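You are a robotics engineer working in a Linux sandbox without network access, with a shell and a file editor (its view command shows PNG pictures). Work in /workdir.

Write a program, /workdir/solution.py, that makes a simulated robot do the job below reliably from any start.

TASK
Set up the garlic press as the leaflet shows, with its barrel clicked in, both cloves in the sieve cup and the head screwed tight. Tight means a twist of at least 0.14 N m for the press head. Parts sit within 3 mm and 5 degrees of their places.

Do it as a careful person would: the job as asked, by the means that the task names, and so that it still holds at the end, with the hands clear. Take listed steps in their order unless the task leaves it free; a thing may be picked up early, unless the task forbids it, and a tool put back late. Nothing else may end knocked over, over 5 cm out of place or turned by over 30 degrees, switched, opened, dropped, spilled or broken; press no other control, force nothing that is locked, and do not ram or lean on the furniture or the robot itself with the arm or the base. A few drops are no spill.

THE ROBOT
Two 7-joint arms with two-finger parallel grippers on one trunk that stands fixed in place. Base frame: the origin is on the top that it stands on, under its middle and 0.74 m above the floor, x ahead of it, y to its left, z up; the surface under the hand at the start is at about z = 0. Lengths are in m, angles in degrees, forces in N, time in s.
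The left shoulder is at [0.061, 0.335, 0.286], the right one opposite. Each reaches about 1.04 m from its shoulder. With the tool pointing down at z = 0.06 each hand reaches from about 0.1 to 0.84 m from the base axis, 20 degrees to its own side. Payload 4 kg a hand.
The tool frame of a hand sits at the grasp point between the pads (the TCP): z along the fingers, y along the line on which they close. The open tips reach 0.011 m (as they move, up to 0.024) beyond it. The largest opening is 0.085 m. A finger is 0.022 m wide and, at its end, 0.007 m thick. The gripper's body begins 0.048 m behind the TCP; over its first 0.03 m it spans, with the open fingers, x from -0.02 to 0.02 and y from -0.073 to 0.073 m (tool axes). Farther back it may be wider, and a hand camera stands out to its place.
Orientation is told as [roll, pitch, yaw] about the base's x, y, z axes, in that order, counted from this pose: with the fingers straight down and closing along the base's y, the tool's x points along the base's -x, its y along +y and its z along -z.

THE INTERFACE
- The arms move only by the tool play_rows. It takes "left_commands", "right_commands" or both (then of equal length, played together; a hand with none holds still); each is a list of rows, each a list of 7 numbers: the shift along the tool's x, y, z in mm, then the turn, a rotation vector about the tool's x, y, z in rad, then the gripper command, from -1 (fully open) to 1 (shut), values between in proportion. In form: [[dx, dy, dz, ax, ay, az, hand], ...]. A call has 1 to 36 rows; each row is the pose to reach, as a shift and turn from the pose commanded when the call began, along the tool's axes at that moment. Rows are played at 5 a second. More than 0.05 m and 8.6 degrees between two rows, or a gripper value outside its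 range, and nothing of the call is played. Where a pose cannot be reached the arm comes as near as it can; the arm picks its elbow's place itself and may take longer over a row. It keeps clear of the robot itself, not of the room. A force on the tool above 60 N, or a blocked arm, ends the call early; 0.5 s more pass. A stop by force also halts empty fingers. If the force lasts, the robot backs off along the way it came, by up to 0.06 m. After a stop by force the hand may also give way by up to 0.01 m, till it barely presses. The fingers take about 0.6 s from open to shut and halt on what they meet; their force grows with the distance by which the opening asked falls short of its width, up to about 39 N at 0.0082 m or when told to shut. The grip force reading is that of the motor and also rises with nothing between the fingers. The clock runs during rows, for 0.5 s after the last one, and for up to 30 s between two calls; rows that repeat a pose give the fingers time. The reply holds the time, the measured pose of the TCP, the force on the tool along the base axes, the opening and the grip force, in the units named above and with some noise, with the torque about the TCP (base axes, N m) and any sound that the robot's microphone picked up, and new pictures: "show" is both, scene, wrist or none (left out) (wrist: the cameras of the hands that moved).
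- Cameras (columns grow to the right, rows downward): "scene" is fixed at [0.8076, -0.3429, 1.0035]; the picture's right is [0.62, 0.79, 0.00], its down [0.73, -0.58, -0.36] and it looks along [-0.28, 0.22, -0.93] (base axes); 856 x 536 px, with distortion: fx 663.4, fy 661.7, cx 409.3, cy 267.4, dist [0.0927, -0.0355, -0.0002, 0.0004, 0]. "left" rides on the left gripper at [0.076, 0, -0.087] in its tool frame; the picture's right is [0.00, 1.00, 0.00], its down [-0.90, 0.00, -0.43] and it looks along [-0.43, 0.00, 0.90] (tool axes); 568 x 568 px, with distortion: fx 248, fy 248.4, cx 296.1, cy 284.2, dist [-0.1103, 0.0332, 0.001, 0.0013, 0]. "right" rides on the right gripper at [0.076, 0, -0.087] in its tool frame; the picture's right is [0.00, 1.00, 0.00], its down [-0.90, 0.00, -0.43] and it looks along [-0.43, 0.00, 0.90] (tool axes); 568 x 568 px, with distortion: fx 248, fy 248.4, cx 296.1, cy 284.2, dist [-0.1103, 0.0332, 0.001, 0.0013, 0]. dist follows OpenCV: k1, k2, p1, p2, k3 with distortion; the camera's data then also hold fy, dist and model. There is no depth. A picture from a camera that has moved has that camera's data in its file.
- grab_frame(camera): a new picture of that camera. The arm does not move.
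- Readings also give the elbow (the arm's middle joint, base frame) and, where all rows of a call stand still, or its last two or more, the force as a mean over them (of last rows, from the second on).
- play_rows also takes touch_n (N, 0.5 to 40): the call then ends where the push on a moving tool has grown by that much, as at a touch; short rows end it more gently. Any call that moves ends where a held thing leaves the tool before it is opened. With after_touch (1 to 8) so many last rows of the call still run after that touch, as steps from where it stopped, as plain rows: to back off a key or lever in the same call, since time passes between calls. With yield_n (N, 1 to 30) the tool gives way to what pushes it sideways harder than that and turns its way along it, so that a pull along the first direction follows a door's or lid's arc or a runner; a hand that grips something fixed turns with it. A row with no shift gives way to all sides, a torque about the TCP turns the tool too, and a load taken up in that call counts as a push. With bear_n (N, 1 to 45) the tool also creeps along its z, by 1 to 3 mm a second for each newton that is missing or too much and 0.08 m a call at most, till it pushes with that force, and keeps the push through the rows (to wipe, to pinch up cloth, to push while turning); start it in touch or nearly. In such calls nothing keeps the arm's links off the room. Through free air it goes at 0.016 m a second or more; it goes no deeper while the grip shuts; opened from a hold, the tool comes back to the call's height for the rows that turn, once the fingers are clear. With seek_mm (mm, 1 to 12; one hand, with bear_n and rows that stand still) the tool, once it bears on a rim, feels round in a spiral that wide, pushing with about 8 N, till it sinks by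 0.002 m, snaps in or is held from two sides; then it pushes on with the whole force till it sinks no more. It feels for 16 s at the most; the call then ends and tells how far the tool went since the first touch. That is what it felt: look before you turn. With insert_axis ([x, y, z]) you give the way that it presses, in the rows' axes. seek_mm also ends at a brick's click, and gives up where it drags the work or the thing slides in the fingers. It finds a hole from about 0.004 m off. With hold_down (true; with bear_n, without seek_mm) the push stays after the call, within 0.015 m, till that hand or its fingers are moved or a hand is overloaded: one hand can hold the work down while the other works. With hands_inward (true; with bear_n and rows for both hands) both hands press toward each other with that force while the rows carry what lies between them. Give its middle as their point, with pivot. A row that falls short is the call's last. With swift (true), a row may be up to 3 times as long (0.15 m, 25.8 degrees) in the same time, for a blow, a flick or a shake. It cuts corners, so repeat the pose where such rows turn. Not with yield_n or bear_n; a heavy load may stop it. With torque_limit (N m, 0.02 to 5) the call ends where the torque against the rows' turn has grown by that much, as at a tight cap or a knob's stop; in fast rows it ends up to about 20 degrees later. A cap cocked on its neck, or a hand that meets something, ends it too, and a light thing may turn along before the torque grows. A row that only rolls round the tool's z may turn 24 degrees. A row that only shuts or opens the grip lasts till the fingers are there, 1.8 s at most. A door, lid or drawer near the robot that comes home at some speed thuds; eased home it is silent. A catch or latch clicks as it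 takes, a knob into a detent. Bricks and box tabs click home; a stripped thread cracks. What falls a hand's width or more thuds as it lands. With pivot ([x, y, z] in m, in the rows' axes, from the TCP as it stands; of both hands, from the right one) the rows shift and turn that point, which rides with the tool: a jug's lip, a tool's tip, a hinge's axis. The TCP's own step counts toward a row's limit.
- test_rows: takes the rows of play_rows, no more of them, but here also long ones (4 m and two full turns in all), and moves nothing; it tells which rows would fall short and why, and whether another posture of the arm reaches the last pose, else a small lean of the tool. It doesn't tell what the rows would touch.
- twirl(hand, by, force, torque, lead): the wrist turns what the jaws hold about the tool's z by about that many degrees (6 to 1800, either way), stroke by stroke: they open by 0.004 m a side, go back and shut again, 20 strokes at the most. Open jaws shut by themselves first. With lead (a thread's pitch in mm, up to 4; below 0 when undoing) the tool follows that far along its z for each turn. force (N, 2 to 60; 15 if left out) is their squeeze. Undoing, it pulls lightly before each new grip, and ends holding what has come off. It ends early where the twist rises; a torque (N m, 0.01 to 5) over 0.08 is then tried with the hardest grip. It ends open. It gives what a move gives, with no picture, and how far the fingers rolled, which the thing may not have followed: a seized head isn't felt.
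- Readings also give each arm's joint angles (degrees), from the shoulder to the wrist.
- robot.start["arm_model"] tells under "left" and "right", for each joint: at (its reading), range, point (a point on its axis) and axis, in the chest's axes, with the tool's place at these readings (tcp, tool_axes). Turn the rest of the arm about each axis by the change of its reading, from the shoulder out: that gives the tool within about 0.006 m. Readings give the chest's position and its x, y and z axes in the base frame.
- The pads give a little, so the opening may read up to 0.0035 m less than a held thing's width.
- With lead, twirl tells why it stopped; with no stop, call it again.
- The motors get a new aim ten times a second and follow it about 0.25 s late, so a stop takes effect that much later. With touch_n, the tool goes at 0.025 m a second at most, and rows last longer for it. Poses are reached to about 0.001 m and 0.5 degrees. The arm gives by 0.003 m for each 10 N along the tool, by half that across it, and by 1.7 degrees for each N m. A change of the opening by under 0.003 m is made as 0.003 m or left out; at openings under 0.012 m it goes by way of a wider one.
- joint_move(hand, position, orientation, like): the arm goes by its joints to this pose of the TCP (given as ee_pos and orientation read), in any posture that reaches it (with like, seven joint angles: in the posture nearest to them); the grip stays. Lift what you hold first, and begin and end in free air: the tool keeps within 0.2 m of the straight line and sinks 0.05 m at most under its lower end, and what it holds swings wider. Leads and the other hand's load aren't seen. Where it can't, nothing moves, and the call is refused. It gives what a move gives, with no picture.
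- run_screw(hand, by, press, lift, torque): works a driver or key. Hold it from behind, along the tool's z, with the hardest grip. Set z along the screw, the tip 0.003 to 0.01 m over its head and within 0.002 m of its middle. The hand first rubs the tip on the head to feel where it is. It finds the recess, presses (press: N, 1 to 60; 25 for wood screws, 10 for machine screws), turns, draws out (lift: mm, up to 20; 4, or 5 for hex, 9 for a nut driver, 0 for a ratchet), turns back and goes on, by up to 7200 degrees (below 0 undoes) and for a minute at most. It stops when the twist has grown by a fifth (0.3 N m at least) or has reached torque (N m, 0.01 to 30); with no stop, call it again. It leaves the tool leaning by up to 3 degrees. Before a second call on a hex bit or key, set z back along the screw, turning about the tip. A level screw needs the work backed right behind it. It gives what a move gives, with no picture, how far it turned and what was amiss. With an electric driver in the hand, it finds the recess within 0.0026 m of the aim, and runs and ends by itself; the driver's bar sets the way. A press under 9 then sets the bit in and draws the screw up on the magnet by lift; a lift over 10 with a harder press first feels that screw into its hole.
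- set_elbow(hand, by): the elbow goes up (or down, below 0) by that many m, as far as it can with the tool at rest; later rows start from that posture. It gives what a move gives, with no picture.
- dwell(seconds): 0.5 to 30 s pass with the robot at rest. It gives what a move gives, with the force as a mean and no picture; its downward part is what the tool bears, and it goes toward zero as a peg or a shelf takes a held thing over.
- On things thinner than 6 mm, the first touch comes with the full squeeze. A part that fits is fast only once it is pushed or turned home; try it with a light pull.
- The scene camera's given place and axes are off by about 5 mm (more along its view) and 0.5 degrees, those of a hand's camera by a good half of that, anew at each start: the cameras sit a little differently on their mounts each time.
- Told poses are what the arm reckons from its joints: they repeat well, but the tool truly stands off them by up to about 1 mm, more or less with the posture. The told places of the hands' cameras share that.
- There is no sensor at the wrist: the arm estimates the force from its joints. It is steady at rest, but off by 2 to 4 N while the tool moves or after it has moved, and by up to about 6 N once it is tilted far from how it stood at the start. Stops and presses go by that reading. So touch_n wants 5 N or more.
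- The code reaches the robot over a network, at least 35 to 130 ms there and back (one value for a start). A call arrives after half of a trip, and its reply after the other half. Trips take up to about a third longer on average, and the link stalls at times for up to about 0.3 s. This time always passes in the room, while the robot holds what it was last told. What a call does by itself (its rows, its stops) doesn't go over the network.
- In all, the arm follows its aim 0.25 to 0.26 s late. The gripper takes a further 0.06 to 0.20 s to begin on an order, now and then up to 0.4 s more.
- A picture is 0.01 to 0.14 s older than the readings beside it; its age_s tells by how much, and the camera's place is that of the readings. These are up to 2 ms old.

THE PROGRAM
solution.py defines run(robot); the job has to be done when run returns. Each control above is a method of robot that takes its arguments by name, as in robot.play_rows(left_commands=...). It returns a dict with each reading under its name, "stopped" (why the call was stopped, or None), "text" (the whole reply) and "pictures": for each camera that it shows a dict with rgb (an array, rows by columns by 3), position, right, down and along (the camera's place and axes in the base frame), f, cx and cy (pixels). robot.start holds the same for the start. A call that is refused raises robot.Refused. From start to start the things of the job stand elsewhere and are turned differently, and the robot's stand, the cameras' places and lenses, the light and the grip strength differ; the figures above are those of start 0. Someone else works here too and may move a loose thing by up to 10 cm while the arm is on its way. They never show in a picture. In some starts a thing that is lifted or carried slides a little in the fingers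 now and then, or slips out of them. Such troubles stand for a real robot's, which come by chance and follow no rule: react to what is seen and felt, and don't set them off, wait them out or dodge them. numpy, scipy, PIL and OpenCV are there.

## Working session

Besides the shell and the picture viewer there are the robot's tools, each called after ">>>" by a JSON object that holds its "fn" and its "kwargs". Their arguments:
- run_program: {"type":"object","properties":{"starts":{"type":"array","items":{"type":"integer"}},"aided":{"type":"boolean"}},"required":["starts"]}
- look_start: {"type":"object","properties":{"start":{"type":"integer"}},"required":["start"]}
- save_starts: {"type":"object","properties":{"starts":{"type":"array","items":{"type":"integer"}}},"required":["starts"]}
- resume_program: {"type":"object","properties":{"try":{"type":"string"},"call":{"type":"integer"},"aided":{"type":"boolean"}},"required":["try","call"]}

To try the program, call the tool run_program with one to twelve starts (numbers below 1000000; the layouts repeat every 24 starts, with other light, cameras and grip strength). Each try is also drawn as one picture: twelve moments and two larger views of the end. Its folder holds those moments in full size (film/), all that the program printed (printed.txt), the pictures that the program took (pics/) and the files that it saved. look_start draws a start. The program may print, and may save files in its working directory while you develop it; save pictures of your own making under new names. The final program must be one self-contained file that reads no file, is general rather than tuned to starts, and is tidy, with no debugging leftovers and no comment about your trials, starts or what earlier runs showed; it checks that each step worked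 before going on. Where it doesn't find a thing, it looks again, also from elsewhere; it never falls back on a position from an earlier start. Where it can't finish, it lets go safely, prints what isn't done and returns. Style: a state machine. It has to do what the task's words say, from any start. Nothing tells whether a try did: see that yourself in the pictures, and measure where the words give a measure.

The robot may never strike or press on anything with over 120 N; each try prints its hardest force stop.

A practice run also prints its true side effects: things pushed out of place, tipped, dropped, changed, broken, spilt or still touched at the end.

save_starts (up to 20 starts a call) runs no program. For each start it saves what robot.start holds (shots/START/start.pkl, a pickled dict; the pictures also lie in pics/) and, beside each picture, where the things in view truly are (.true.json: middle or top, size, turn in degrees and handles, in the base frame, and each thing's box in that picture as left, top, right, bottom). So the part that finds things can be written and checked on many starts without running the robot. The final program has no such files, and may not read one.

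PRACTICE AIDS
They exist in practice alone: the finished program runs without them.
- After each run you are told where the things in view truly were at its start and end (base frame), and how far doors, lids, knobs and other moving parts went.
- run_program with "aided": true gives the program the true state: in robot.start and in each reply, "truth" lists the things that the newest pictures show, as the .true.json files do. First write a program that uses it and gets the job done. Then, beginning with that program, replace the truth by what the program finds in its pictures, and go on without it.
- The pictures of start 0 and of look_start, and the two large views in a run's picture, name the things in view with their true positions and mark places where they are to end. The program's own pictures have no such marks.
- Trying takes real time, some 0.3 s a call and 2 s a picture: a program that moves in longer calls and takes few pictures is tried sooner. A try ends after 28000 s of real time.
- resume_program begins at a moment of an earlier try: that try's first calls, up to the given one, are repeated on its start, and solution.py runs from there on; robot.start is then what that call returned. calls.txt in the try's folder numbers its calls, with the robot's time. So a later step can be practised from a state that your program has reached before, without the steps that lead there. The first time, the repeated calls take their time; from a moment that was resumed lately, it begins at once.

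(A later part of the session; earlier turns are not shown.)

```bash
cd /workdir && cat src/c_arm.py src/d_room.py
```

```text
# ----------------------------------------------------------------------------
# The arms
# ----------------------------------------------------------------------------

class Trouble(Exception):
    """A step went wrong in a way that another attempt may put right."""

    def __init__(self, what, weight=1):
        super().__init__(what)
        self.weight = weight


class Dropped(Trouble):
    """The held thing has left the fingers."""


def euler_zyz(R):
    return np.degrees(np.stack([np.arctan2(R[..., 1, 2], R[..., 0, 2]), np.arccos(np.clip(R[..., 2, 2], -1, 1)),
                                np.arctan2(R[..., 2, 1], -R[..., 2, 0])], -1))


class Chain:
    """Kinematics of one arm; joint angles are in degrees and come in stacks."""

    UPPER, FORE, HAND = 0.4208, 0.3143, 0.3095
    SWIVELS = np.radians([0, -15, 15, -30, 30, -50, 50, -70, 70])

    def __init__(self, start, side):
        model = start["arm_model"][side]
        chest = pose(np.transpose(start["chest axes"]), start["chest position"])
        self.zero = np.array(model["at"])
        self.low, self.high = np.transpose(model["range"])
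        self.points = apply(chest, np.array(model["point"]))
        self.axes = unit(np.array(model["axis"]) @ chest[:3, :3].T)
        self.tool = chest @ pose(Rotation.from_matrix(np.transpose(model["tool_axes"])).as_matrix(), model["tcp"])
        self.shoulder = np.r_[self.points[0, :2], self.points[1, 2]]
        self.sense = np.sign(self.axes[0, 2])
        self.cross = np.cross(np.eye(3), self.axes[:, None])

    def wound(self, q):
        """How far the last joint of a posture stands turned clockwise, seen along the fingers."""
        return q[6] * np.sign(self.axes[6] @ self.tool[:3, 2])

    def forward(self, q):
        """Tool poses, and a point on each joint's axis with that axis."""
        a = np.radians(q - self.zero)[..., None, None]
        steps = np.tile(np.eye(4), q.shape + (1, 1))
        steps[..., :3, :3] += np.sin(a) * self.cross + (1 - np.cos(a)) * (self.cross @ self.cross)
        steps[..., :3, 3] = self.points - (steps[..., :3, :3] @ self.points[..., None])[..., 0]
        for j in range(1, 7):
            steps[:, j] = steps[:, j - 1] @ steps[:, j]
        turned = steps[..., :3, :3]
        return (steps[:, 6] @ self.tool, (turned @ self.points[..., None])[..., 0] + steps[..., :3, 3],
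                (turned @ self.axes[..., None])[..., 0])

    def solve(self, targets, q, rounds=12):
        """The postures nearest to q that reach the targets, and which of them do."""
        for _ in range(rounds):
            T, points, axes = self.forward(q)
            miss = np.c_[targets[:, :3, 3] - T[:, :3, 3],
                         Rotation.from_matrix(targets[:, :3, :3] @ T[:, :3, :3].swapaxes(1, 2)).as_rotvec()]
            reached = np.linalg.norm(miss * [1, 1, 1, 0.1, 0.1, 0.1], axis=1) < 0.0003
            if reached.all():
                break
            J = np.concatenate([np.cross(axes, T[:, None, :3, 3] - points), axes], 2)
            step = np.degrees(J @ np.linalg.solve(J.swapaxes(1, 2) @ J + 1e-4 * np.eye(6), miss[..., None]))[..., 0]
            step /= np.maximum(1, np.abs(step).max(1, keepdims=True) / 15)
            q = np.clip(q + step, self.low + 3, self.high - 3)
        return q, reached

    def follow(self, q, *targets):
        """Postures along straight ways from posture q through the targets, or None."""
        way, T = [q[None]], self.forward(q[None])[0][0]
        for target in targets:
            distance, angle = gap(T, target)
            for T in between(T, target, 1 + int(distance / 0.012 + angle / 12)):
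                q, reached = self.solve(T[None], way[-1])
                if not reached[0] or np.abs(q - way[-1]).max() > 20:
                    return None
                way.append(q)
        return np.vstack(way)

    def postures(self, targets):
        """Rough postures for the targets: the number of the target of each, and the angles."""
        wrist = targets[:, :3, 3] - self.HAND * targets[:, :3, 2] - self.shoulder
        span = np.linalg.norm(wrist, axis=1)
        which = np.flatnonzero((span > 0.245) & (span < 0.733))
        wrist, span = wrist[which, None], span[which, None, None]
        out = wrist / span
        above = unit(UP - out * out[..., 2:])
        aside = np.cos(self.SWIVELS)[:, None] * above + np.sin(self.SWIVELS)[:, None] * np.cross(above, out)
        along = (self.UPPER ** 2 - self.FORE ** 2 + span ** 2) / (2 * span)
        elbow = along * out + np.sqrt(self.UPPER ** 2 - along ** 2) * aside
        upper, fore = elbow / self.UPPER, (wrist - elbow) / self.FORE
        hinge = unit(np.cross(upper, fore))
        bend = np.degrees(np.arccos(np.sum(upper * fore, -1, keepdims=True)))
        first = euler_zyz(np.stack([np.cross(hinge, upper), hinge, upper], -1))
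        last = euler_zyz(np.stack([np.cross(hinge, fore), hinge, fore], -2) @ targets[which, None, :3, :3] * [-1, -1, 1])
        s = self.sense
        q = np.array([np.concatenate([a, bend, b], -1) for a in (first, first * [1, -1, 1] + [180, 0, 180])
                      for b in (last, last * [1, -1, 1] + [180, 0, 180])])
        q = wrap(q * [s, 1, -s, 1, -s, 1, -s]).reshape(-1, 7)
        which = np.tile(np.repeat(which, len(self.SWIVELS)), 4)
        allowed = np.all((q > self.low + 3) & (q < self.high - 3), 1)
        return which[allowed], q[allowed]

    def strain(self, q):
        """How awkward postures are: twisted, near a joint's end or near a singularity."""
        room = np.minimum(q - self.low, self.high - q)
        return (np.sum((q * [1 / 150, 0, 1 / 70, 0, 1 / 110, 0, 1 / 300]) ** 2, 1)
                + np.sum(np.maximum(0, 1 - room / [25, 15, 25, 18, 25, 15, 30]) ** 2, 1) * 3
                + np.maximum(0, 1 - np.abs(q[:, 5]) / 20) ** 2)

    def balls(self, T, joints):
        """Centres of the balls that cover the arm and its hand; their radii are BALLS."""
        shoulder = np.broadcast_to(self.shoulder, joints[:, 0].shape)
        corners = [shoulder * [1, 1, 0.2], shoulder, joints[:, 3], joints[:, 5], T[:, :3, 3] - 0.175 * T[:, :3, 2]]
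        links = [a + (b - a) * (i + 1) / count for a, b, count in zip(corners, corners[1:], (4, 8, 6, 3))
                 for i in range(count)]
        return np.concatenate([np.stack(links, 1), apply(T, HAND_BALLS[:, :3])], 1)


HAND_BALLS = np.array([(0, 0, -0.125, 0.05), (0, 0.03, -0.065, 0.05), (0, -0.03, -0.065, 0.05), (0, 0.03, -0.01, 0.035),
                       (0, -0.03, -0.01, 0.035), (0.055, 0.02, -0.15, 0.036), (0.055, -0.02, -0.15, 0.036),
                       (0.08, 0, -0.097, 0.03)])
BALLS = np.r_[[0.055] * 3, 0.065, [0.052] * 7, 0.06, [0.048] * 5, 0.052, [0.043] * 3, HAND_BALLS[:, 3]]
LINKS = len(BALLS) - len(HAND_BALLS)
WIDE = 0.085


class Arm:
    """One arm with its gripper and camera, and what it last reported."""

    def __init__(self, robot, side, ear):
        self.robot, self.side, self.ear = robot, side, ear
        self.chain = Chain(robot.start, side)
        self.read(robot.start)
        self.asked = WIDE
        self.mount = inv(self.T) @ camera_pose(robot.start["pictures"][side])
        self.calibrated = False
        self.load, self.hold = None, None
        self.goal = self.T      # where it last set out for

    def read(self, reply):
        side = self.side + "_"
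        turned = Rotation.from_euler("xyz", reply[side + "orientation"], degrees=True).as_matrix()
        self.T = pose(turned @ TOOL_DOWN[:3, :3], reply[side + "ee_pos"])
        self.q = np.array(reply[side + "joint angles"], float)
        self.opening, self.squeeze = reply[side + "gripper_width"], reply[side + "gripper_force"]

    def call(self, control, **arguments):
        """Use a control that moves the arm. Returns whether a touch or a twist ended it."""
        try:
            reply = getattr(self.robot, control)(**arguments)
        except self.robot.Refused as refusal:
            raise Trouble(f"a move of the {self.side} arm was refused: {refusal}") from None
        self.read(reply)
        self.ear(reply["text"])
        stop = reply["stopped"] or ""
        if self.load:
            self.load.T = self.T @ self.hold
            if "left the tool" in stop:
                raise Dropped(f"the {self.load.name} slipped out of the fingers")
        expected = "asked" in stop or "left the tool" in stop or "seek_mm" in arguments
        if "out of reach" in reply["text"] or stop and not expected:
            raise Trouble(f"the {self.side} arm stopped short: {stop or 'out of reach'}", 3 if stop else 1)
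        return bool(stop)

    def play(self, way, **feel):
        """Go through poses, one a row. Returns whether a touch or a twist ended the move."""
        for first in range(0, len(way), 36):
            begin = way[first - 1] if first else self.T
            rows = [[*map(float, untwist(inv(begin) @ T) * [1000, 1000, 1000, 1, 1, 1]), 1 - 2 * self.asked / WIDE]
                    for T in way[first:first + 36]]
            if self.call("play_rows", **{self.side + "_commands": rows}, **feel):
                return True
        return False

    def stay(self, rows, **feel):
        self.play([self.T] * rows, **feel)

    def move(self, target, pace=0.02, **feel):
        """Go straight to a pose by at most `pace` a row."""
        distance, angle = gap(self.T, target)
        return self.play([*between(self.T, target, max(1, math.ceil(max(distance / pace, angle / 6)))), target], **feel)

    def jaws(self, opening):
        self.asked = float(np.clip(opening, 0.0, WIDE))
        self.stay(3)

    def swing(self, q):
        """Go by the joints to a posture."""
        target = self.chain.forward(q[None])[0][0]
        angles = Rotation.from_matrix((target @ TOOL_DOWN)[:3, :3]).as_euler("xyz", degrees=True)
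        self.call("joint_move", hand=self.side, position=target[:3, 3].tolist(), orientation=angles.tolist(), like=q.tolist())
        if gap(self.T, target)[0] > 0.01:
            raise Trouble(f"the {self.side} arm did not arrive")


# ----------------------------------------------------------------------------
# What stands where, and how to get round it
# ----------------------------------------------------------------------------

class Thing:
    def __init__(self, name, kind=None):
        self.name, self.kind = name, kind or name
        self.shape = SHAPES[self.kind]
        self.T = None           # its pose as last seen
        self.doubt = 0.0        # how far (m) that pose may be off
        self.lost = True
        self.seated = False     # whether it is in its place on the stand
        self.rest = lean(RESTS.get(self.kind, [[FLAT]])[0][0])      # how it leant when it was last inspected
        self.upset = False      # whether it may have fallen since
        self.ghosts = []        # places where it seemed to be, but wasn't at the next look

    def middle(self):
        return apply(self.T, self.shape.middle[None])[0]


@lru_cache(None)
def hand_points(millimetres):
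    """Points on the gripper: close together on the fingers, farther apart and standing off behind them."""
    fine, middle, coarse = (hand_shape(millimetres).skin(*how) for how in ((0.006,), (0.01,), (0.015, 0.005)))
    return np.vstack([fine[fine[:, 2] > -0.02], middle[np.abs(middle[:, 2] + 0.043) < 0.023], coarse[coarse[:, 2] < -0.064]])


def tool_points(opening, load=None, hold=None):
    points = hand_points(round(1000 * opening))
    return np.vstack([points, apply(hold, load.shape.skin(0.009))]) if load else points


def distances(shape, T, points):
    """Distances of points from a shape; exact only where they come near it."""
    local = (points - T[:3, 3]) @ T[:3, :3]
    d = np.linalg.norm(np.maximum(np.maximum(shape.low - local, local - shape.high), 0), axis=-1)
    near = d < 0.15
    d[near] = shape.distance(local[near])
    return d


class Balls:
    """An arm as it stands in the way of a camera."""

    def __init__(self, centres, radii):
        self.centres, self.radii = centres, radii

    def hides(self, points, eye, margin):
        way, to = unit(points - eye), self.centres - eye
        along = np.clip(way @ to.T, 0, np.linalg.norm(points - eye, axis=1)[:, None])
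        return np.any(np.sum(to ** 2, 1) - 2 * along * (way @ to.T) + along ** 2 < (self.radii + margin) ** 2, 1)


def hidden(points, eye, screens):
    """Which points lie behind one of the screens, given as (shape, pose, margin)."""
    behind = np.zeros(len(points), bool)
    for shape, T, margin in screens:
        back = inv(T)
        behind[~behind] = shape.hides(apply(back, points[~behind]), apply(back, eye[None])[0], margin)
    return behind


class Room:
    """The table with the things on it, the robot, and the space that the arms keep to."""

    REACH = np.array([(-0.2, -0.53), (0.72, 0.47)])
    PARKED = np.array([0.0, -15, 0, 65, 0, 110, 0])

    def __init__(self, arms):
        self.arms = arms
        self.things = {name: Thing(name) for name in SHAPES if name != "clove"}
        self.things.update({name: Thing(name, "clove") for name in ("first clove", "second clove")})
        self.random = np.random.default_rng(0)

    def known(self, skip=()):
        return [t for t in self.things.values() if t.T is not None and t not in skip]

    def obstacles(self, skip=()):
        return [(MAST, FLAT, 0.006)] + [(t.shape, t.T, t.doubt * (t.kind != "saucer")) for t in self.known(skip)
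                                        if not (t.lost and t.kind == "clove")]

    def loose(self):
        """The things that stand by themselves."""
        return [t for t in self.things.values() if not t.seated and all(t is not arm.load for arm in self.arms)]

    def parts(self, thing):
        """A thing's shape, for the stand with those of the parts seated on it, in its own frame."""
        riders = [t for t in self.known() if t.seated and thing.kind == "stand" and t.kind != "clove"]
        return [(t.shape, inv(thing.T) @ t.T) for t in [thing] + riders]

    def put(self, thing, T, doubt):
        """Record where a thing is; seated parts go with the stand."""
        for rider in self.known():
            if rider.seated and thing.kind == "stand":
                rider.T = T @ inv(thing.T) @ rider.T
        thing.T, thing.doubt, thing.lost = T, doubt, False

    def platforms(self, thing):
        """What a thing can lie on other than the table: (height, pose, half sizes)."""
        stand, saucer, yoke, barrel = (self.things[name] for name in ("stand", "saucer", "yoke", "barrel"))
        found = []
        if not saucer.lost and (thing.kind == "clove" or thing.upset):
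            found.append((0.004, saucer.T, (0.045, 0.045)))
        if not stand.lost and thing.upset:
            found.append((0.015, stand.T, (0.085, 0.055)))
        if not stand.lost and thing.upset and yoke.seated and (thing.kind == "clove" or not barrel.seated):
            found.append((0.08, yoke.T, (0.07, 0.035)))
        return found

    def floor(self, thing):
        """The height of a thing that is on no known platform. Cloves come in the saucer, seen or not."""
        return 0.004 if thing.kind == "clove" and not thing.upset and self.things["saucer"].lost else 0.0

    def supports(self, thing, area):
        """The heights and areas where a thing may lie."""
        return [(self.floor(thing), area)] + [(height, T[:2, 3] + np.outer((-1, 1), (1, 1)) * np.hypot(*half))
                                              for height, T, half in self.platforms(thing)]

    def rests_at(self, thing, place, height):
        """Whether there may be something at that height under a place."""
        inside = {h: np.min(half - np.abs(apply(inv(T), place[None])[0, :2])) for h, T, half in self.platforms(thing)}
        margin = 0.5 * thing.shape.radius * thing.upset
        return inside[height] > -margin if height in inside else max(inside.values(), default=-1) < margin

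    def has_room(self, thing, T):
        """Whether a thing could be at a pose: not going through another, nor where its like is known to be."""
        shape, others = thing.shape, [t for t in self.known((thing,)) if not t.lost]
        points, middle = apply(T, shape.skin(0.009)), apply(T, shape.middle[None])[0]
        share = 0.5 if shape.tint == "steel" else 0.25
        return (all(np.mean(distances(t.shape, t.T, points) < -0.002) < 0.1 for t in others) and
                all(np.linalg.norm(middle - t.middle()) > share * (shape.thickness + t.shape.thickness)
                    for t in others if t.shape.tint == shape.tint))

    def blocks_stand(self, part):
        """Whether a part has fallen onto the stand, where it is in the way of the others."""
        stand = self.things["stand"]
        return (part.upset and part.kind != "clove" and not (part.seated or part.lost or stand.lost)
                and distances(stand.shape, stand.T, apply(part.T, part.shape.skin(0.009))).min() < 0.005)

    def screens(self, looking=None):
        """What stands between a camera and the table: (shape, pose, margin)."""
        found = [(MAST, FLAT, 0.01)] + [(t.shape, t.T, 0.01) for t in self.known() if t.kind == "leaflet"]
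        for arm in self.arms:
            balls = arm.chain.balls(*arm.chain.forward(arm.q[None])[:2])[0]
            count = LINKS - 1 if arm is looking else len(balls)
            found.append((Balls(np.vstack([balls[0] * [1, 1, 0.2], balls[:count]]), np.r_[BALLS[0], BALLS[:count]]), FLAT, 0.005))
        if looking:
            found.append((hand_shape(round(1000 * looking.opening)), looking.T, 0.002))
        return found

    def free_spots(self, part):
        """Some clear spots of the table to put a part down on, with their costs."""
        spots = np.stack(np.meshgrid(np.arange(0.12, 0.73, 0.02), np.arange(-0.34, 0.37, 0.02), [0.03]), -1).reshape(-1, 3)
        clear = np.min([distances(shape, T, spots) - doubt for shape, T, doubt in self.obstacles((part,))], 0) - part.shape.radius
        spans = np.array([np.linalg.norm(spots[:, :2] - arm.chain.shoulder[:2], axis=1) for arm in self.arms])
        stand = self.things["stand"].middle()
        handy = np.abs(spans - 0.48) + 0.3 * np.array([np.linalg.norm(stand[:2] - arm.chain.shoulder[:2]) > 0.68
                                                       for arm in self.arms])[:, None]
        cost = (3 * np.linalg.norm(spots - stand, axis=1) + 2 * np.linalg.norm(spots - part.middle(), axis=1)
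                + 3 * np.maximum(0, 1 - clear / 0.07) + 20 * np.maximum(0, handy.min(0) - 0.12))
        cost[(clear < 0.02) | (spans.min(0) < 0.17)] = np.inf
        chosen = []
        while len(chosen) < 6 and np.isfinite(cost.min()):
            chosen.append((spots[cost.argmin()], cost.min()))
            cost[np.linalg.norm(spots - chosen[-1][0], axis=1) < 0.07] = np.inf
        return chosen

    def bounds(self):
        """The space round the robot, widened where things of the job stand."""
        places = [t.middle()[:2] + side for t in self.known() if t.kind != "leaflet" for side in (-0.13, 0.13)]
        corners = np.vstack([self.REACH, *places])
        return corners.min(0), corners.max(0)

    def tool_gaps(self, tools, points, skip=()):
        """For each tool pose, how far the points that ride with it keep from the table and the things."""
        floor = 0.28 if self.things["leaflet"].T is None else 0.0
        gaps = (tools[:, 2, :3] @ points.T).min(1) + tools[:, 2, 3] - floor
        middle = (points.min(0) + points.max(0)) / 2
        radius, centres = np.linalg.norm(points - middle, axis=1).max(), apply(tools, middle[None])[:, 0]
        for shape, T, doubt in self.obstacles(skip):
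            near = np.flatnonzero((distances(shape, T, centres) < radius + 0.035) & (gaps > 0))
            if len(near):
                local = apply(inv(T) @ tools[near], points)
                rows, columns = np.nonzero(np.all((local > shape.low - 0.035) & (local < shape.high + 0.035), 2))
                np.minimum.at(gaps, near[rows], shape.distance(local[rows, columns]) - doubt)
        return gaps

    def arm_gaps(self, arm, q, skip=(), other_parked=True):
        """For each posture, how far the arm keeps from the room, the things and the rest of the robot."""
        balls = arm.chain.balls(*arm.chain.forward(q)[:2])
        other, = (a for a in self.arms if a is not arm)
        others = other.chain.balls(*other.chain.forward((self.PARKED if other_parked else other.q)[None])[:2])[0]
        low, high = self.bounds()
        gaps = np.minimum(balls[..., :2] - low, high - balls[..., :2]).min(2)
        gaps = np.minimum(gaps, (np.linalg.norm(balls[:, :, None] - others, axis=3) - BALLS).min(2) - 0.02)
        own = np.linalg.norm(balls[:, LINKS - 2:, None] - balls[:, None, :9], axis=3) - BALLS[:9]
        gaps[:, LINKS - 2:] = np.minimum(gaps[:, LINKS - 2:], own.min(2))
        links = balls[:, 4:LINKS]
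        beneath = np.min([links[..., 2]] + [distances(shape, T, links) - doubt for shape, T, doubt in self.obstacles(skip)], 0)
        gaps[:, 4:LINKS] = np.minimum(gaps[:, 4:LINKS], beneath)
        return (gaps - BALLS)[:, 4:].min(1)

    def is_clear(self, arm, way, points, margin, skip=()):
        """Whether the arm may go through these postures."""
        return (way is not None and self.arm_gaps(arm, way, skip).min() > 0.01
                and self.tool_gaps(arm.chain.forward(way)[0], points, skip).min() > margin)

    def postures(self, arm, targets, near, costs, skip=(), laden=False):
        """Postures that reach one of the tool poses, the best first: (cost, number of the pose, angles)."""
        which, q = arm.chain.postures(targets)
        swing = np.abs(q - near).max(1) / 200 + np.abs(q - near).sum(1) / 600
        cost = arm.chain.strain(q) + costs[which] + swing + 3 * laden * np.maximum(0, swing - 0.8)
        given, each = Counter(), 2
        order = np.argsort(cost)
        while len(order):
            batch, order = order[:120], order[120:]
            exact, reached = arm.chain.solve(targets[which[batch]], q[batch])
            for i in np.flatnonzero(reached & (self.arm_gaps(arm, exact, skip) > 0.02)):
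                number = which[batch[i]]
                given[number] += 1
                if given[number] <= each:
                    yield cost[batch[i]], number, exact[i]
            order = order[np.array([given[number] < each for number in which[order]], bool)]

    def route(self, arm, goal):
        """Postures to swing through to a goal. A load is carried as low as is safe."""
        chain, points, skip = arm.chain, tool_points(arm.opening, arm.load, arm.hold), (arm.load,)

        def spare(q):
            return np.minimum(self.arm_gaps(arm, q, skip, other_parked=False) - 0.015,
                              self.tool_gaps(chain.forward(q)[0], points, skip) - 0.02)

        def heights(T):
            return (T[:, 2, :3] @ points.T).min(1) + T[:, 2, 3]

        shares, levels = (a.ravel() for a in np.meshgrid([0, 0.2, 0.4, 0.6, 0.8, 1], [0.04, 0.07, 0.11, 0.15, 0.22, 0.32]))
        seeds = arm.q + shares[:, None] * (goal - arm.q)
        targets = chain.forward(seeds)[0]
        targets[:, 2, 3] += levels - heights(targets)
        nodes = np.vstack([arm.q, goal, chain.solve(targets, seeds)[0]])
        for extra in (0, 120, 400):
            stray = self.random.normal(0, 1, (extra, 7)) * self.random.uniform(5, 50, (extra, 1))
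            middles = arm.q + self.random.uniform(0, 1, (extra, 1)) * (goal - arm.q)
            nodes = np.vstack([nodes, np.clip(middles + stray, chain.low + 5, chain.high - 5)])
            spares = spare(nodes)
            kept = (spares > 0) | (np.arange(len(nodes)) < 2)
            nodes, allowed = nodes[kept], np.minimum(spares[kept] - 0.001, 0)
            height = heights(chain.forward(nodes)[0])
            cost = 1 + np.abs(nodes[:, None] - nodes).max(2) / 20
            if arm.load:
                cost *= 1 + 12 * (height[:, None] + height)
            checked = set()
            for _ in range(250):
                before = dijkstra(cost, indices=1, return_predecessors=True)[1]
                path = [0]
                while path[-1] > 1 or len(path) == 1:
                    path.append(before[path[-1]])
                if path[-1] < 0:
                    break
                for a, b in zip(path, path[1:]):
                    if (a, b) not in checked:
                        checked.add((a, b))
                        way = np.linspace(nodes[a], nodes[b], 3 + int(np.abs(nodes[a] - nodes[b]).sum() / 5))
                        if spare(way).min() < min(allowed[a], allowed[b]):
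                            cost[a, b] = cost[b, a] = 0
                            break
                else:
                    return nodes[path[1:]]
        raise Trouble(f"no free way for the {arm.side} arm")

    def travel(self, arm, goal):
        """Swing to a posture in stretches so short that the tool stays near a straight line."""
        arm.goal = arm.chain.forward(goal[None])[0][0]
        if np.abs(goal - arm.q).max() < 0.5:
            return
        stops = list(self.route(arm, goal))
        while stops:
            track = arm.chain.forward(np.linspace(arm.q, stops[0], 11))[0][:, :3, 3]
            bulge = np.linalg.norm(track - np.linspace(track[0], track[-1], 11), axis=1).max()
            if bulge > 0.12 or track[:, 2].min() < min(track[0, 2], track[-1, 2]) - 0.03:
                stops.insert(0, (arm.q + stops[0]) / 2)
            else:
                arm.swing(stops.pop(0))

    def park(self, arm):
        """Fold the arm up high, out of the way of the other arm and of the scene camera."""
        self.travel(arm, np.r_[self.PARKED[:6], np.clip(arm.q[6], -165, 165)])
```

```bash
cd /workdir && cat src/h_job.py
```

```text
# ----------------------------------------------------------------------------
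# The job
# ----------------------------------------------------------------------------

State = Enum("State", "SURVEY NEXT SEARCH INSPECT PLAN APPROACH GRASP DRAG CARRY SET_DOWN FIT FASTEN RELEASE CHECK RECOVER FINISH DONE")

ORDER = ("catch cup", "yoke", "barrel", "sieve cup", "first clove", "second clove", "head")


class Job:
    """Takes the parts to the stand in the leaflet's order. Each state's method returns the next state."""

    PATIENCE = 24       # plans and troubles with one part before it is given up
    THREAD = 720        # degrees from where the head's thread takes to where it is home

    def __init__(self, robot):
        self.robot = robot
        self.arms = [Arm(robot, side, self.listen) for side in ("left", "right")]
        self.room = Room(self.arms)
        self.eyes, self.planner = Eyes(robot, self.room), Planner(self.room)
        self.things, self.stand = self.room.things, self.room.things["stand"]
        self.arm = None         # the arm that is out; the other is parked
        self.part = self.pick = self.place = None
        self.aside = False      # whether the part is only to be got out of the way
        self.clicked = self.tight = False
        self.turned = 0.0       # how far the head has been screwed on
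        self.garlic = 0.0       # how much of it was last seen in the sieve cup
        self.effort, self.last_trouble = Counter(), None

    def run(self, state=State.SURVEY):
        while state is not State.DONE:
            try:
                state = getattr(self, state.name.lower())()
            except Trouble as trouble:
                state = self.after_trouble(state, trouble)
        self.report()

    def after_trouble(self, state, trouble):
        part, self.last_trouble = self.part, trouble
        self.effort[part] += trouble.weight
        if self.arm:
            self.planner.failed.append(self.arm.goal)
        if isinstance(trouble, Dropped):
            self.arm.load, part.upset = None, True
            part.seated = np.linalg.norm((part.T - self.stand.T)[:2, 3]) < 0.05
            if not part.seated:
                self.room.put(part, part.shape.resting(pose(part.T[:3, :3]), part.middle()), 0.01)
                part.lost = True
        if state is State.FINISH:
            return State.DONE
        return State.RECOVER if self.effort[part] <= self.PATIENCE else State.FINISH

    def is_done(self, part):
        """Whether a part needs no more handling. Once the head is on, the barrel is pressed through it."""
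        if part.kind == "barrel":
            return part.seated and (self.clicked or self.things["head"].seated)
        return part.seated and (part.kind != "head" or self.clicked and self.tight)

    def listen(self, text):
        for line in text.splitlines():
            if "heard" in line and ("snap" in line or "pop" in line):
                self.clicked = line.rfind("snap") > line.rfind("pop")

    def report(self):
        left = [f"the {name} is not in place" for name in ORDER if not self.things[name].seated]
        left += ["the barrel is not clicked in"] * (not self.clicked) + ["the head is not tight"] * (not self.tight)
        print(f"Not done: {'; '.join(left)}. Last trouble: {self.last_trouble}" if left else "The garlic press is set up.")

    # -- getting about and looking ---------------------------------------------

    def use(self, arm):
        """Bring an arm out (None: neither), with the other one parked."""
        if self.arm and self.arm is not arm:
            self.room.park(self.arm)
        self.arm = arm

    def switching(self):
        """What it costs to go on with each arm."""
        return {arm: 1.0 * (arm is not self.arm) + 1.5 * (not arm.calibrated) for arm in self.arms}

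    def look_at(self, point, distance, arms=None, **how):
        """Bring a hand's camera over a point and take a view."""
        choices = [(*self.planner.outlook(arm, point, distance, **how), arm) for arm in arms or self.arms]
        _, q, arm = min(choices, key=lambda choice: choice[0] + self.switching()[choice[2]])
        if q is None:
            raise Trouble("no camera can be brought there")
        self.use(arm)
        self.room.travel(arm, q)
        return self.eyes.look(arm)

    def calibrate(self, arm):
        """Look at the stand from four sides, to learn how the arm's camera sits."""
        views, poses = [], []
        for distance in (0.3, 0.2, 0.26, 0.2):
            views.append(self.look_at(self.stand.T[:3, 3], distance, [arm], unlike=poses))
            poses.append(arm.T)
            if len(views) == 1 and self.stand not in self.eyes.update(views[0]):
                self.stand.lost = True
                raise Trouble("the stand isn't where it was seen")
        self.eyes.calibrate(arm, views)

    def narrow_down(self):
        """Measure the leaflet from close by, so that the hands need not keep so far from it."""
        leaflet = self.things["leaflet"]
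        if leaflet.doubt > 0.01:
            point = leaflet.middle() + 0.1 * unit(self.part.middle() - leaflet.middle())
            self.eyes.measure_leaflet(self.look_at(point, 0.33, [arm for arm in self.arms if arm.calibrated]))

    def outlooks(self, thing):
        """Views in which to look for a thing: of where it last was, of the whole scene, then of each part of the table."""
        last = next((t.middle() for t in (thing, self.stand) if t.T is not None), np.array([0.3, 0, 0]))
        places = [np.array([x, y, 0]) for x in (0.1, 0.35, 0.6, 0.85) for y in (-0.35, -0.1, 0.15, 0.35)]
        places.sort(key=lambda place: np.linalg.norm(place - last))
        for place in [last] * (thing.T is not None) + [None] + places:
            if place is None:
                self.use(None)
                yield self.eyes.look()
            elif any(self.planner.outlook(arm, place, 0.33)[1] is not None for arm in self.arms):
                yield self.look_at(place, 0.33)

    # -- states ----------------------------------------------------------------

    def survey(self):
        """Raise and park both arms, and see where things are."""
        for arm in self.arms:
            arm.move(raised(arm.T, max(0.0, 0.36 - arm.T[2, 3])), pace=0.03)
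        self.eyes.search(self.eyes.look(), [self.things["leaflet"]])
        for arm in self.arms:
            self.room.park(arm)
        self.eyes.search(self.eyes.look(), [thing for thing in self.things.values() if thing.lost])
        return State.NEXT

    def next(self):
        left = [self.things[name] for name in ORDER if not self.is_done(self.things[name])]
        if not left:
            return State.FINISH
        due = [part for part in left if part.kind == left[0].kind]
        strays = [part for part in left if part not in due and self.room.blocks_stand(part)]
        self.part = min(strays or due, key=lambda part: (part.lost, self.effort[part]))
        self.aside = bool(strays)
        if any(thing.lost for thing in (self.things["leaflet"], self.stand, self.part)):
            return State.SEARCH
        return State.PLAN if self.part.seated else State.INSPECT

    def search(self):
        thing = next(thing for thing in (self.things["leaflet"], self.stand, self.part) if thing.lost)
        for view in self.outlooks(thing):
            self.eyes.update(view)
            if thing.lost and thing is self.part and not thing.upset:
                thing.upset = True
                self.eyes.search(view, [thing])
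                thing.upset = not thing.lost
            if not thing.lost:
                return State.NEXT
        thing.ghosts = []
        raise Trouble(f"the {thing.name} wasn't found", 9)

    def inspect(self):
        """Have a closer look at how the part rests, and at what stands round it."""
        part, point = self.part, self.part.middle()
        end_on = part.kind == "sieve cup" and 45 < lean(part.T) < 135
        how = dict(slant=42, axis=part.T[:3, 2]) if end_on else dict(slant=15)
        costs = {arm: self.planner.outlook(arm, point, 0.22, **how)[0] + extra for arm, extra in self.switching().items()}
        arm = min(costs, key=costs.get)
        if not arm.calibrated:
            self.calibrate(arm)
        view = self.look_at(point, 0.22, [arm], **how)
        if part not in self.eyes.update(view, part):
            raise Trouble(f"the {part.name} isn't where it was seen")
        part.rest = lean(part.T)
        cup = self.things["catch cup"]
        if part.kind == "yoke" and part.upset and cup.seated and self.eyes.follow(view, cup) is False:
            self.part = cup
            raise Trouble("the falling yoke may have knocked the catch cup out of its ring")
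        if part.upset and gap(part.T, self.seat(self.home()))[0] < 0.004 and part.kind != "head":
            part.seated = True
            return State.CHECK
        if np.linalg.norm(part.middle() - point) > 0.04:
            raise Trouble(f"the {part.name} has moved")
        return State.PLAN

    def plan(self):
        self.effort[self.part] += 1
        if self.effort[self.part] > self.PATIENCE:
            return State.FINISH
        self.pick, self.place = self.planner.plan(self.part, self.switching(), self.aside)
        if self.pick is None:
            self.narrow_down()
            raise Trouble(f"there is no way to take the {self.part.name}", 2)
        if not self.pick.arm.calibrated:
            self.calibrate(self.pick.arm)
            return State.NEXT
        self.use(self.pick.arm)
        return State.APPROACH

    def approach(self):
        """Close in on the part, looking again till it is seen to stay where it is."""
        arm, part, pick = self.arm, self.part, self.pick
        planned = part.T
        self.room.travel(arm, pick.hover)
        arm.jaws(pick.grip.opening)
        for back in (Planner.APPROACH, 0.04, 0.04, 0.04):
            before = part.T
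            arm.move(backed(part.T @ inv(pick.hold), back))
            if (self.stand if part.seated else part) not in self.eyes.update(self.eyes.look(arm)):
                raise Trouble(f"the {part.name} isn't seen before the hand")
            distance, angle = gap(planned, part.T)
            way = between(arm.T, part.T @ inv(pick.hold), 5)
            if distance > 0.012 or angle > 12 or self.room.tool_gaps(way, tool_points(pick.grip.opening), (part,)).min() < -0.001:
                raise Trouble(f"the {part.name} or a neighbour has moved")
            if back < Planner.APPROACH and gap(before, part.T)[0] < 0.0015:
                return State.GRASP
        raise Trouble(f"the {part.name} doesn't stay put")

    def grasp(self):
        arm, part, grip = self.arm, self.part, self.pick.grip
        target = part.T @ inv(self.pick.hold)
        arm.move(backed(target, 0.028))
        if arm.move(target, touch_n=9) and gap(arm.T, target)[0] > 0.002:
            raise Trouble(f"the fingers met something before they reached the {part.name}")
        if not grip.width:
            return State.DRAG
        if part.kind == "clove":
            self.pinch()
        else:
            arm.jaws(0.0)
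            if abs(arm.opening - grip.width + 0.0005) > 0.003:
                raise Trouble(f"the fingers didn't close on the {part.name} as they should")
        part.upset = False
        off = untwist(inv(arm.T) @ target)
        arm.load, arm.hold = part, twist(off * [1, 0, 1, 0, 1, 0]) @ self.pick.hold
        if part.seated:
            return State.FASTEN
        arm.move(raised(arm.T, Planner.LIFT), pace=0.012)
        return State.CARRY

    def pinch(self):
        """Take a clove with the least squeeze that holds it."""
        arm = self.arm
        for opening in (0.0138, 0.0128, 0.0118, 0.0108):
            arm.jaws(opening + 0.0035)
            arm.jaws(opening)
            if arm.squeeze > 1.0:
                return
        raise Trouble("there is no clove between the fingers")

    def drag(self):
        """Draw the hooked part over the table."""
        self.arm.move(self.place.target @ inv(self.pick.hold), pace=0.01, touch_n=15)
        self.part.T = self.arm.T @ self.pick.hold
        return State.RELEASE

    def carry(self):
        self.room.travel(self.arm, self.place.hover)
        return State.FIT if self.place.seats else State.SET_DOWN

    def set_down(self):
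        """Put the part on the table, to take it again with a better grip."""
        arm, part = self.arm, self.part
        view = self.eyes.look(arm)
        part.upset = not self.eyes.in_hand(view, arm)
        self.eyes.update(view)
        target = part.shape.resting(pose(self.place.target[:3, :3]), apply(self.place.target, part.shape.middle[None])[0])
        if not arm.move(raised(target, 0.012) @ inv(arm.hold), touch_n=10):
            arm.move(raised(target, -0.002) @ inv(arm.hold), pace=0.004, touch_n=6)
        return State.RELEASE

    def fit(self):
        {"barrel": self.fit_barrel, "clove": self.line_up}.get(self.part.kind, self.fit_plain)()
        self.part.seated = True
        return State.FASTEN

    def fasten(self):
        """Screw or press the part home. A barrel that sticks high up is let go instead, so that it can sink."""
        if self.part.kind == "barrel" and self.height() > self.home() + 0.004:
            return State.RELEASE
        if self.part.kind == "head" and not self.tight:
            self.screw()
        if self.part.kind in ("barrel", "head"):
            self.press_home()
        return State.RELEASE

    def release(self):
        arm, part = self.arm, self.part
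        arm.load = None
        arm.jaws(self.pick.grip.opening)
        arm.move(backed(arm.T, 0.06))
        if part.seated:
            return State.CHECK
        self.room.put(part, settled(part.shape, part.T), 0.008)
        part.rest = lean(part.T)
        return State.NEXT

    def check(self):
        """See that the part sits where it should; in doubt, look from other sides too."""
        arm, part, poses = self.arm, self.part, []
        self.room.put(part, self.seat(self.home()), 0.0)
        arm.jaws(WIDE)
        for _ in range(3):
            view = self.look_at(part.middle(), 0.2, [arm], slant=0 if part.kind == "clove" else 22, unlike=poses)
            poses.append(arm.T)
            if self.stand not in self.eyes.update(view):
                raise Trouble("the stand isn't seen under the hand")
            if part.kind != "clove" and self.eyes.is_in_place(view, part):
                return State.NEXT
            if part.kind == "clove" and self.eyes.garlic(view) > self.garlic + 0.06:
                self.garlic = self.eyes.garlic(view)
                return State.NEXT
        part.seated, part.lost, part.upset, self.turned, self.tight = False, True, True, 0.0, False
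        raise Trouble(f"the {part.name} doesn't sit where it should")

    def recover(self):
        """After a trouble: put down what is held, or back off with empty fingers."""
        arm = self.arm
        if arm is None:
            return State.NEXT if self.part else State.SURVEY
        if arm.load and self.part.seated:
            return State.RELEASE
        if arm.load:
            arm.move(raised(arm.T, 0.03))
            pick = self.pick._replace(hold=arm.hold, hover=arm.q)
            self.place = self.planner.upright(self.part, pick) or self.planner.lying(self.part, pick)
            if self.place is None:
                raise Trouble(f"there is no room to put the {self.part.name} down")
            return State.CARRY
        if arm.opening > arm.asked + 0.003:
            arm.jaws(arm.opening + 0.012)
        for _ in range(3):
            if self.room.tool_gaps(arm.T[None], tool_points(arm.opening))[0] < 0.04:
                arm.move(backed(arm.T, 0.03))
        arm.jaws(WIDE)
        return State.CHECK if self.part and self.part.seated and not self.stand.lost else State.NEXT

    def finish(self):
        """Leave the hands empty and clear."""
        arm = self.arm
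        if arm and arm.load:
            arm.move(raised(arm.T, -apply(arm.load.T, arm.load.shape.points)[:, 2].min()), touch_n=6)
            arm.load = None
            arm.jaws(self.pick.grip.opening)
            arm.move(backed(arm.T, 0.06))
        self.use(None)
        return State.DONE

    # -- putting the parts in ----------------------------------------------------

    def seat(self, height):
        """The part's pose at a height on the axis of what takes it, turned about as it is now."""
        below = {"barrel": "yoke", "sieve cup": "barrel", "clove": "barrel", "head": "barrel"}.get(self.part.kind, "stand")
        base = self.things[below]
        top = apply(inv(self.stand.T) @ base.T, base.shape.high[None] * UP)[0]
        spin = heading((inv(self.stand.T) @ self.part.T)[:3, 0])
        spin -= wrap(spin, 180) if self.part.kind == "yoke" or self.part.kind == "head" and not self.part.seated else 0
        return self.stand.T @ shift(top[0], top[1], height) @ turn(2, spin)

    def home(self):
        """The height at which the part should sit by now."""
        seat = SEATS[self.part.kind]
        return seat.home + (self.part.kind == "head") * (seat.release - seat.home) * max(0, 1 - self.turned / self.THREAD)

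    def line_up(self):
        """Bring the held part down to just over its seat, going by pictures of both."""
        arm, part, seat = self.arm, self.part, SEATS[self.part.kind]
        for rise in (0.014, 0.004):
            view = self.eyes.look(arm)
            if not self.eyes.in_hand(view, arm):
                raise Trouble(f"the {part.name} isn't seen in the fingers")
            if part.kind == "sieve cup":
                part.T = self.eyes.right_way_round(view, part, part.T)
                arm.hold = inv(arm.T) @ part.T
                if lean(part.T) > 90:
                    raise Trouble("the sieve cup is upside down")
            if self.stand not in self.eyes.update(view):
                raise Trouble("the stand isn't seen under the hand")
            if np.linalg.norm((self.seat(0) - part.T)[:2, 3]) > 0.015:
                raise Trouble("the stand has moved")
            arm.move(self.seat(seat.entry + rise) @ inv(arm.hold), pace=0.01)

    def height(self):
        return (inv(self.stand.T) @ self.part.T)[2, 3]

    def lower(self, height, force):
        """Lower the held part till it is at a height or meets that force. Returns its height."""
        self.arm.move(self.seat(height) @ inv(self.arm.hold), pace=0.004, touch_n=force)
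        return self.height()

    def enter(self, aim, enough):
        """Lower the held part into its seat toward a height, till it gets at least as low as `enough`."""
        arm = self.arm
        for attempt in range(3):
            self.line_up()
            if self.lower(aim, 8) < enough:
                return
            if attempt:
                arm.stay(2, bear_n=10, seek_mm=3, insert_axis=(-arm.T[2, :3]).tolist())
                if self.lower(aim, 8) < enough:
                    return
            arm.move(raised(arm.T, SEATS[self.part.kind].entry + 0.025 - self.height()))
        raise Trouble(f"the {self.part.name} won't go in")

    def fit_plain(self):
        seat = SEATS[self.part.kind]
        self.enter(seat.release - 0.002 * (seat.release - seat.home < 0.005), seat.release + 0.003)

    def spin(self, degrees, pace=8.0, **feel):
        """Turn the hand clockwise about the part's axis. Returns the angle that it went, and
        whether a twist stopped it."""
        arm, before = self.arm, self.arm.T
        axis = shift(*self.part.T[:3, 3]) @ turn(2, heading(self.part.T[:3, 0]))
        tool = inv(arm.hold) if arm.load else inv(axis) @ arm.T
        way = axis @ turn(2, -np.linspace(0, degrees, 2 + int(abs(degrees) / pace))[1:]) @ tool
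        stopped = arm.play([*way, way[-1]], **feel)
        return degrees / 2 + wrap(heading(before[:3, 0]) - heading(arm.T[:3, 0]) - degrees / 2), stopped

    def fit_barrel(self):
        """Turn the barrel on the yoke, pressing lightly, till its hexagon drops in."""
        arm, shoulder = self.arm, 0.070
        self.enter(shoulder - 0.007, shoulder + 0.004)
        step = math.copysign(11, -arm.chain.wound(arm.q))
        for aside in [(0, 0), *ring(0.001, 5)]:
            for _ in range(6):
                if self.height() < shoulder - 0.004:
                    self.lower(SEATS["barrel"].home, 15)
                    return
                self.spin(step, pace=1.5, bear_n=7)
            step = -step
            arm.move(shift(*aside, 0.003) @ self.seat(shoulder) @ inv(arm.hold))
        raise Trouble("the barrel's hexagon doesn't drop in")

    def press_home(self):
        """Press down, ever harder, till the barrel is heard to click."""
        arm = self.arm
        for force in (32, 45):
            if not self.clicked:
                arm.stay(6, bear_n=force)
        if not self.clicked:
            arm.move(raised(arm.T, -0.015), pace=0.001, touch_n=40)
        if not self.clicked:
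            raise Trouble("the barrel doesn't click in")

    def screw(self):
        """Screw the head down. Toward the thread's end it goes by short strokes, till its handle
        is seen to stay behind the fingers as they slip round it. A stroke that the twist has
        stopped doesn't count: the hand then springs back and takes the head along."""
        arm, stalls = self.arm, 0
        while self.turned < 2 * self.THREAD and stalls < 4:
            stroke = 15 if stalls else np.clip(self.THREAD - 45 - self.turned, 15, 180)
            if arm.chain.wound(arm.q) > (55 if stroke > 40 else 115):
                self.regrip()
            elif stalls:
                self.regrip(0)
            stroke, handle = min(stroke, 135 - arm.chain.wound(arm.q)), heading(arm.hold[:3, 0])
            went, stopped = self.spin(stroke, 8 if stroke > 15 else 3, bear_n=8, torque_limit=0.6 if stroke > 15 else 1.3)
            if not self.eyes.in_hand(self.eyes.look(arm), arm, twisted=True):
                raise Trouble("the head isn't seen in the fingers")
            behind = abs(wrap(heading(arm.hold[:3, 0]) - handle, 180))
            self.turned += went - behind
            stalls = stalls + 1 if behind > 7 or stopped else 0
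            if behind > max(7, went - 4) and not stopped and self.turned > self.THREAD - 90:
                self.tight = True
                return
        raise Trouble("the head jams on its thread" if stalls else "the head's thread doesn't take", 3)

    def regrip(self, back=180):
        """Let go of the head, turn the wrist back over its handle and take it again, square to the handle."""
        arm, head = self.arm, self.part
        arm.load, head.T = None, self.seat(self.home())
        arm.jaws(WIDE)
        arm.move(raised(arm.T, 0.018))
        self.spin(-back)
        target = min(head.T @ turn(2, BOTH_WAYS) @ self.pick.grip.at, key=lambda T: gap(arm.T, T)[1])
        arm.move(target, touch_n=9)
        arm.jaws(0.0)
        arm.load, arm.hold = head, inv(arm.T) @ head.T


def run(robot):
    Job(robot).run()
```

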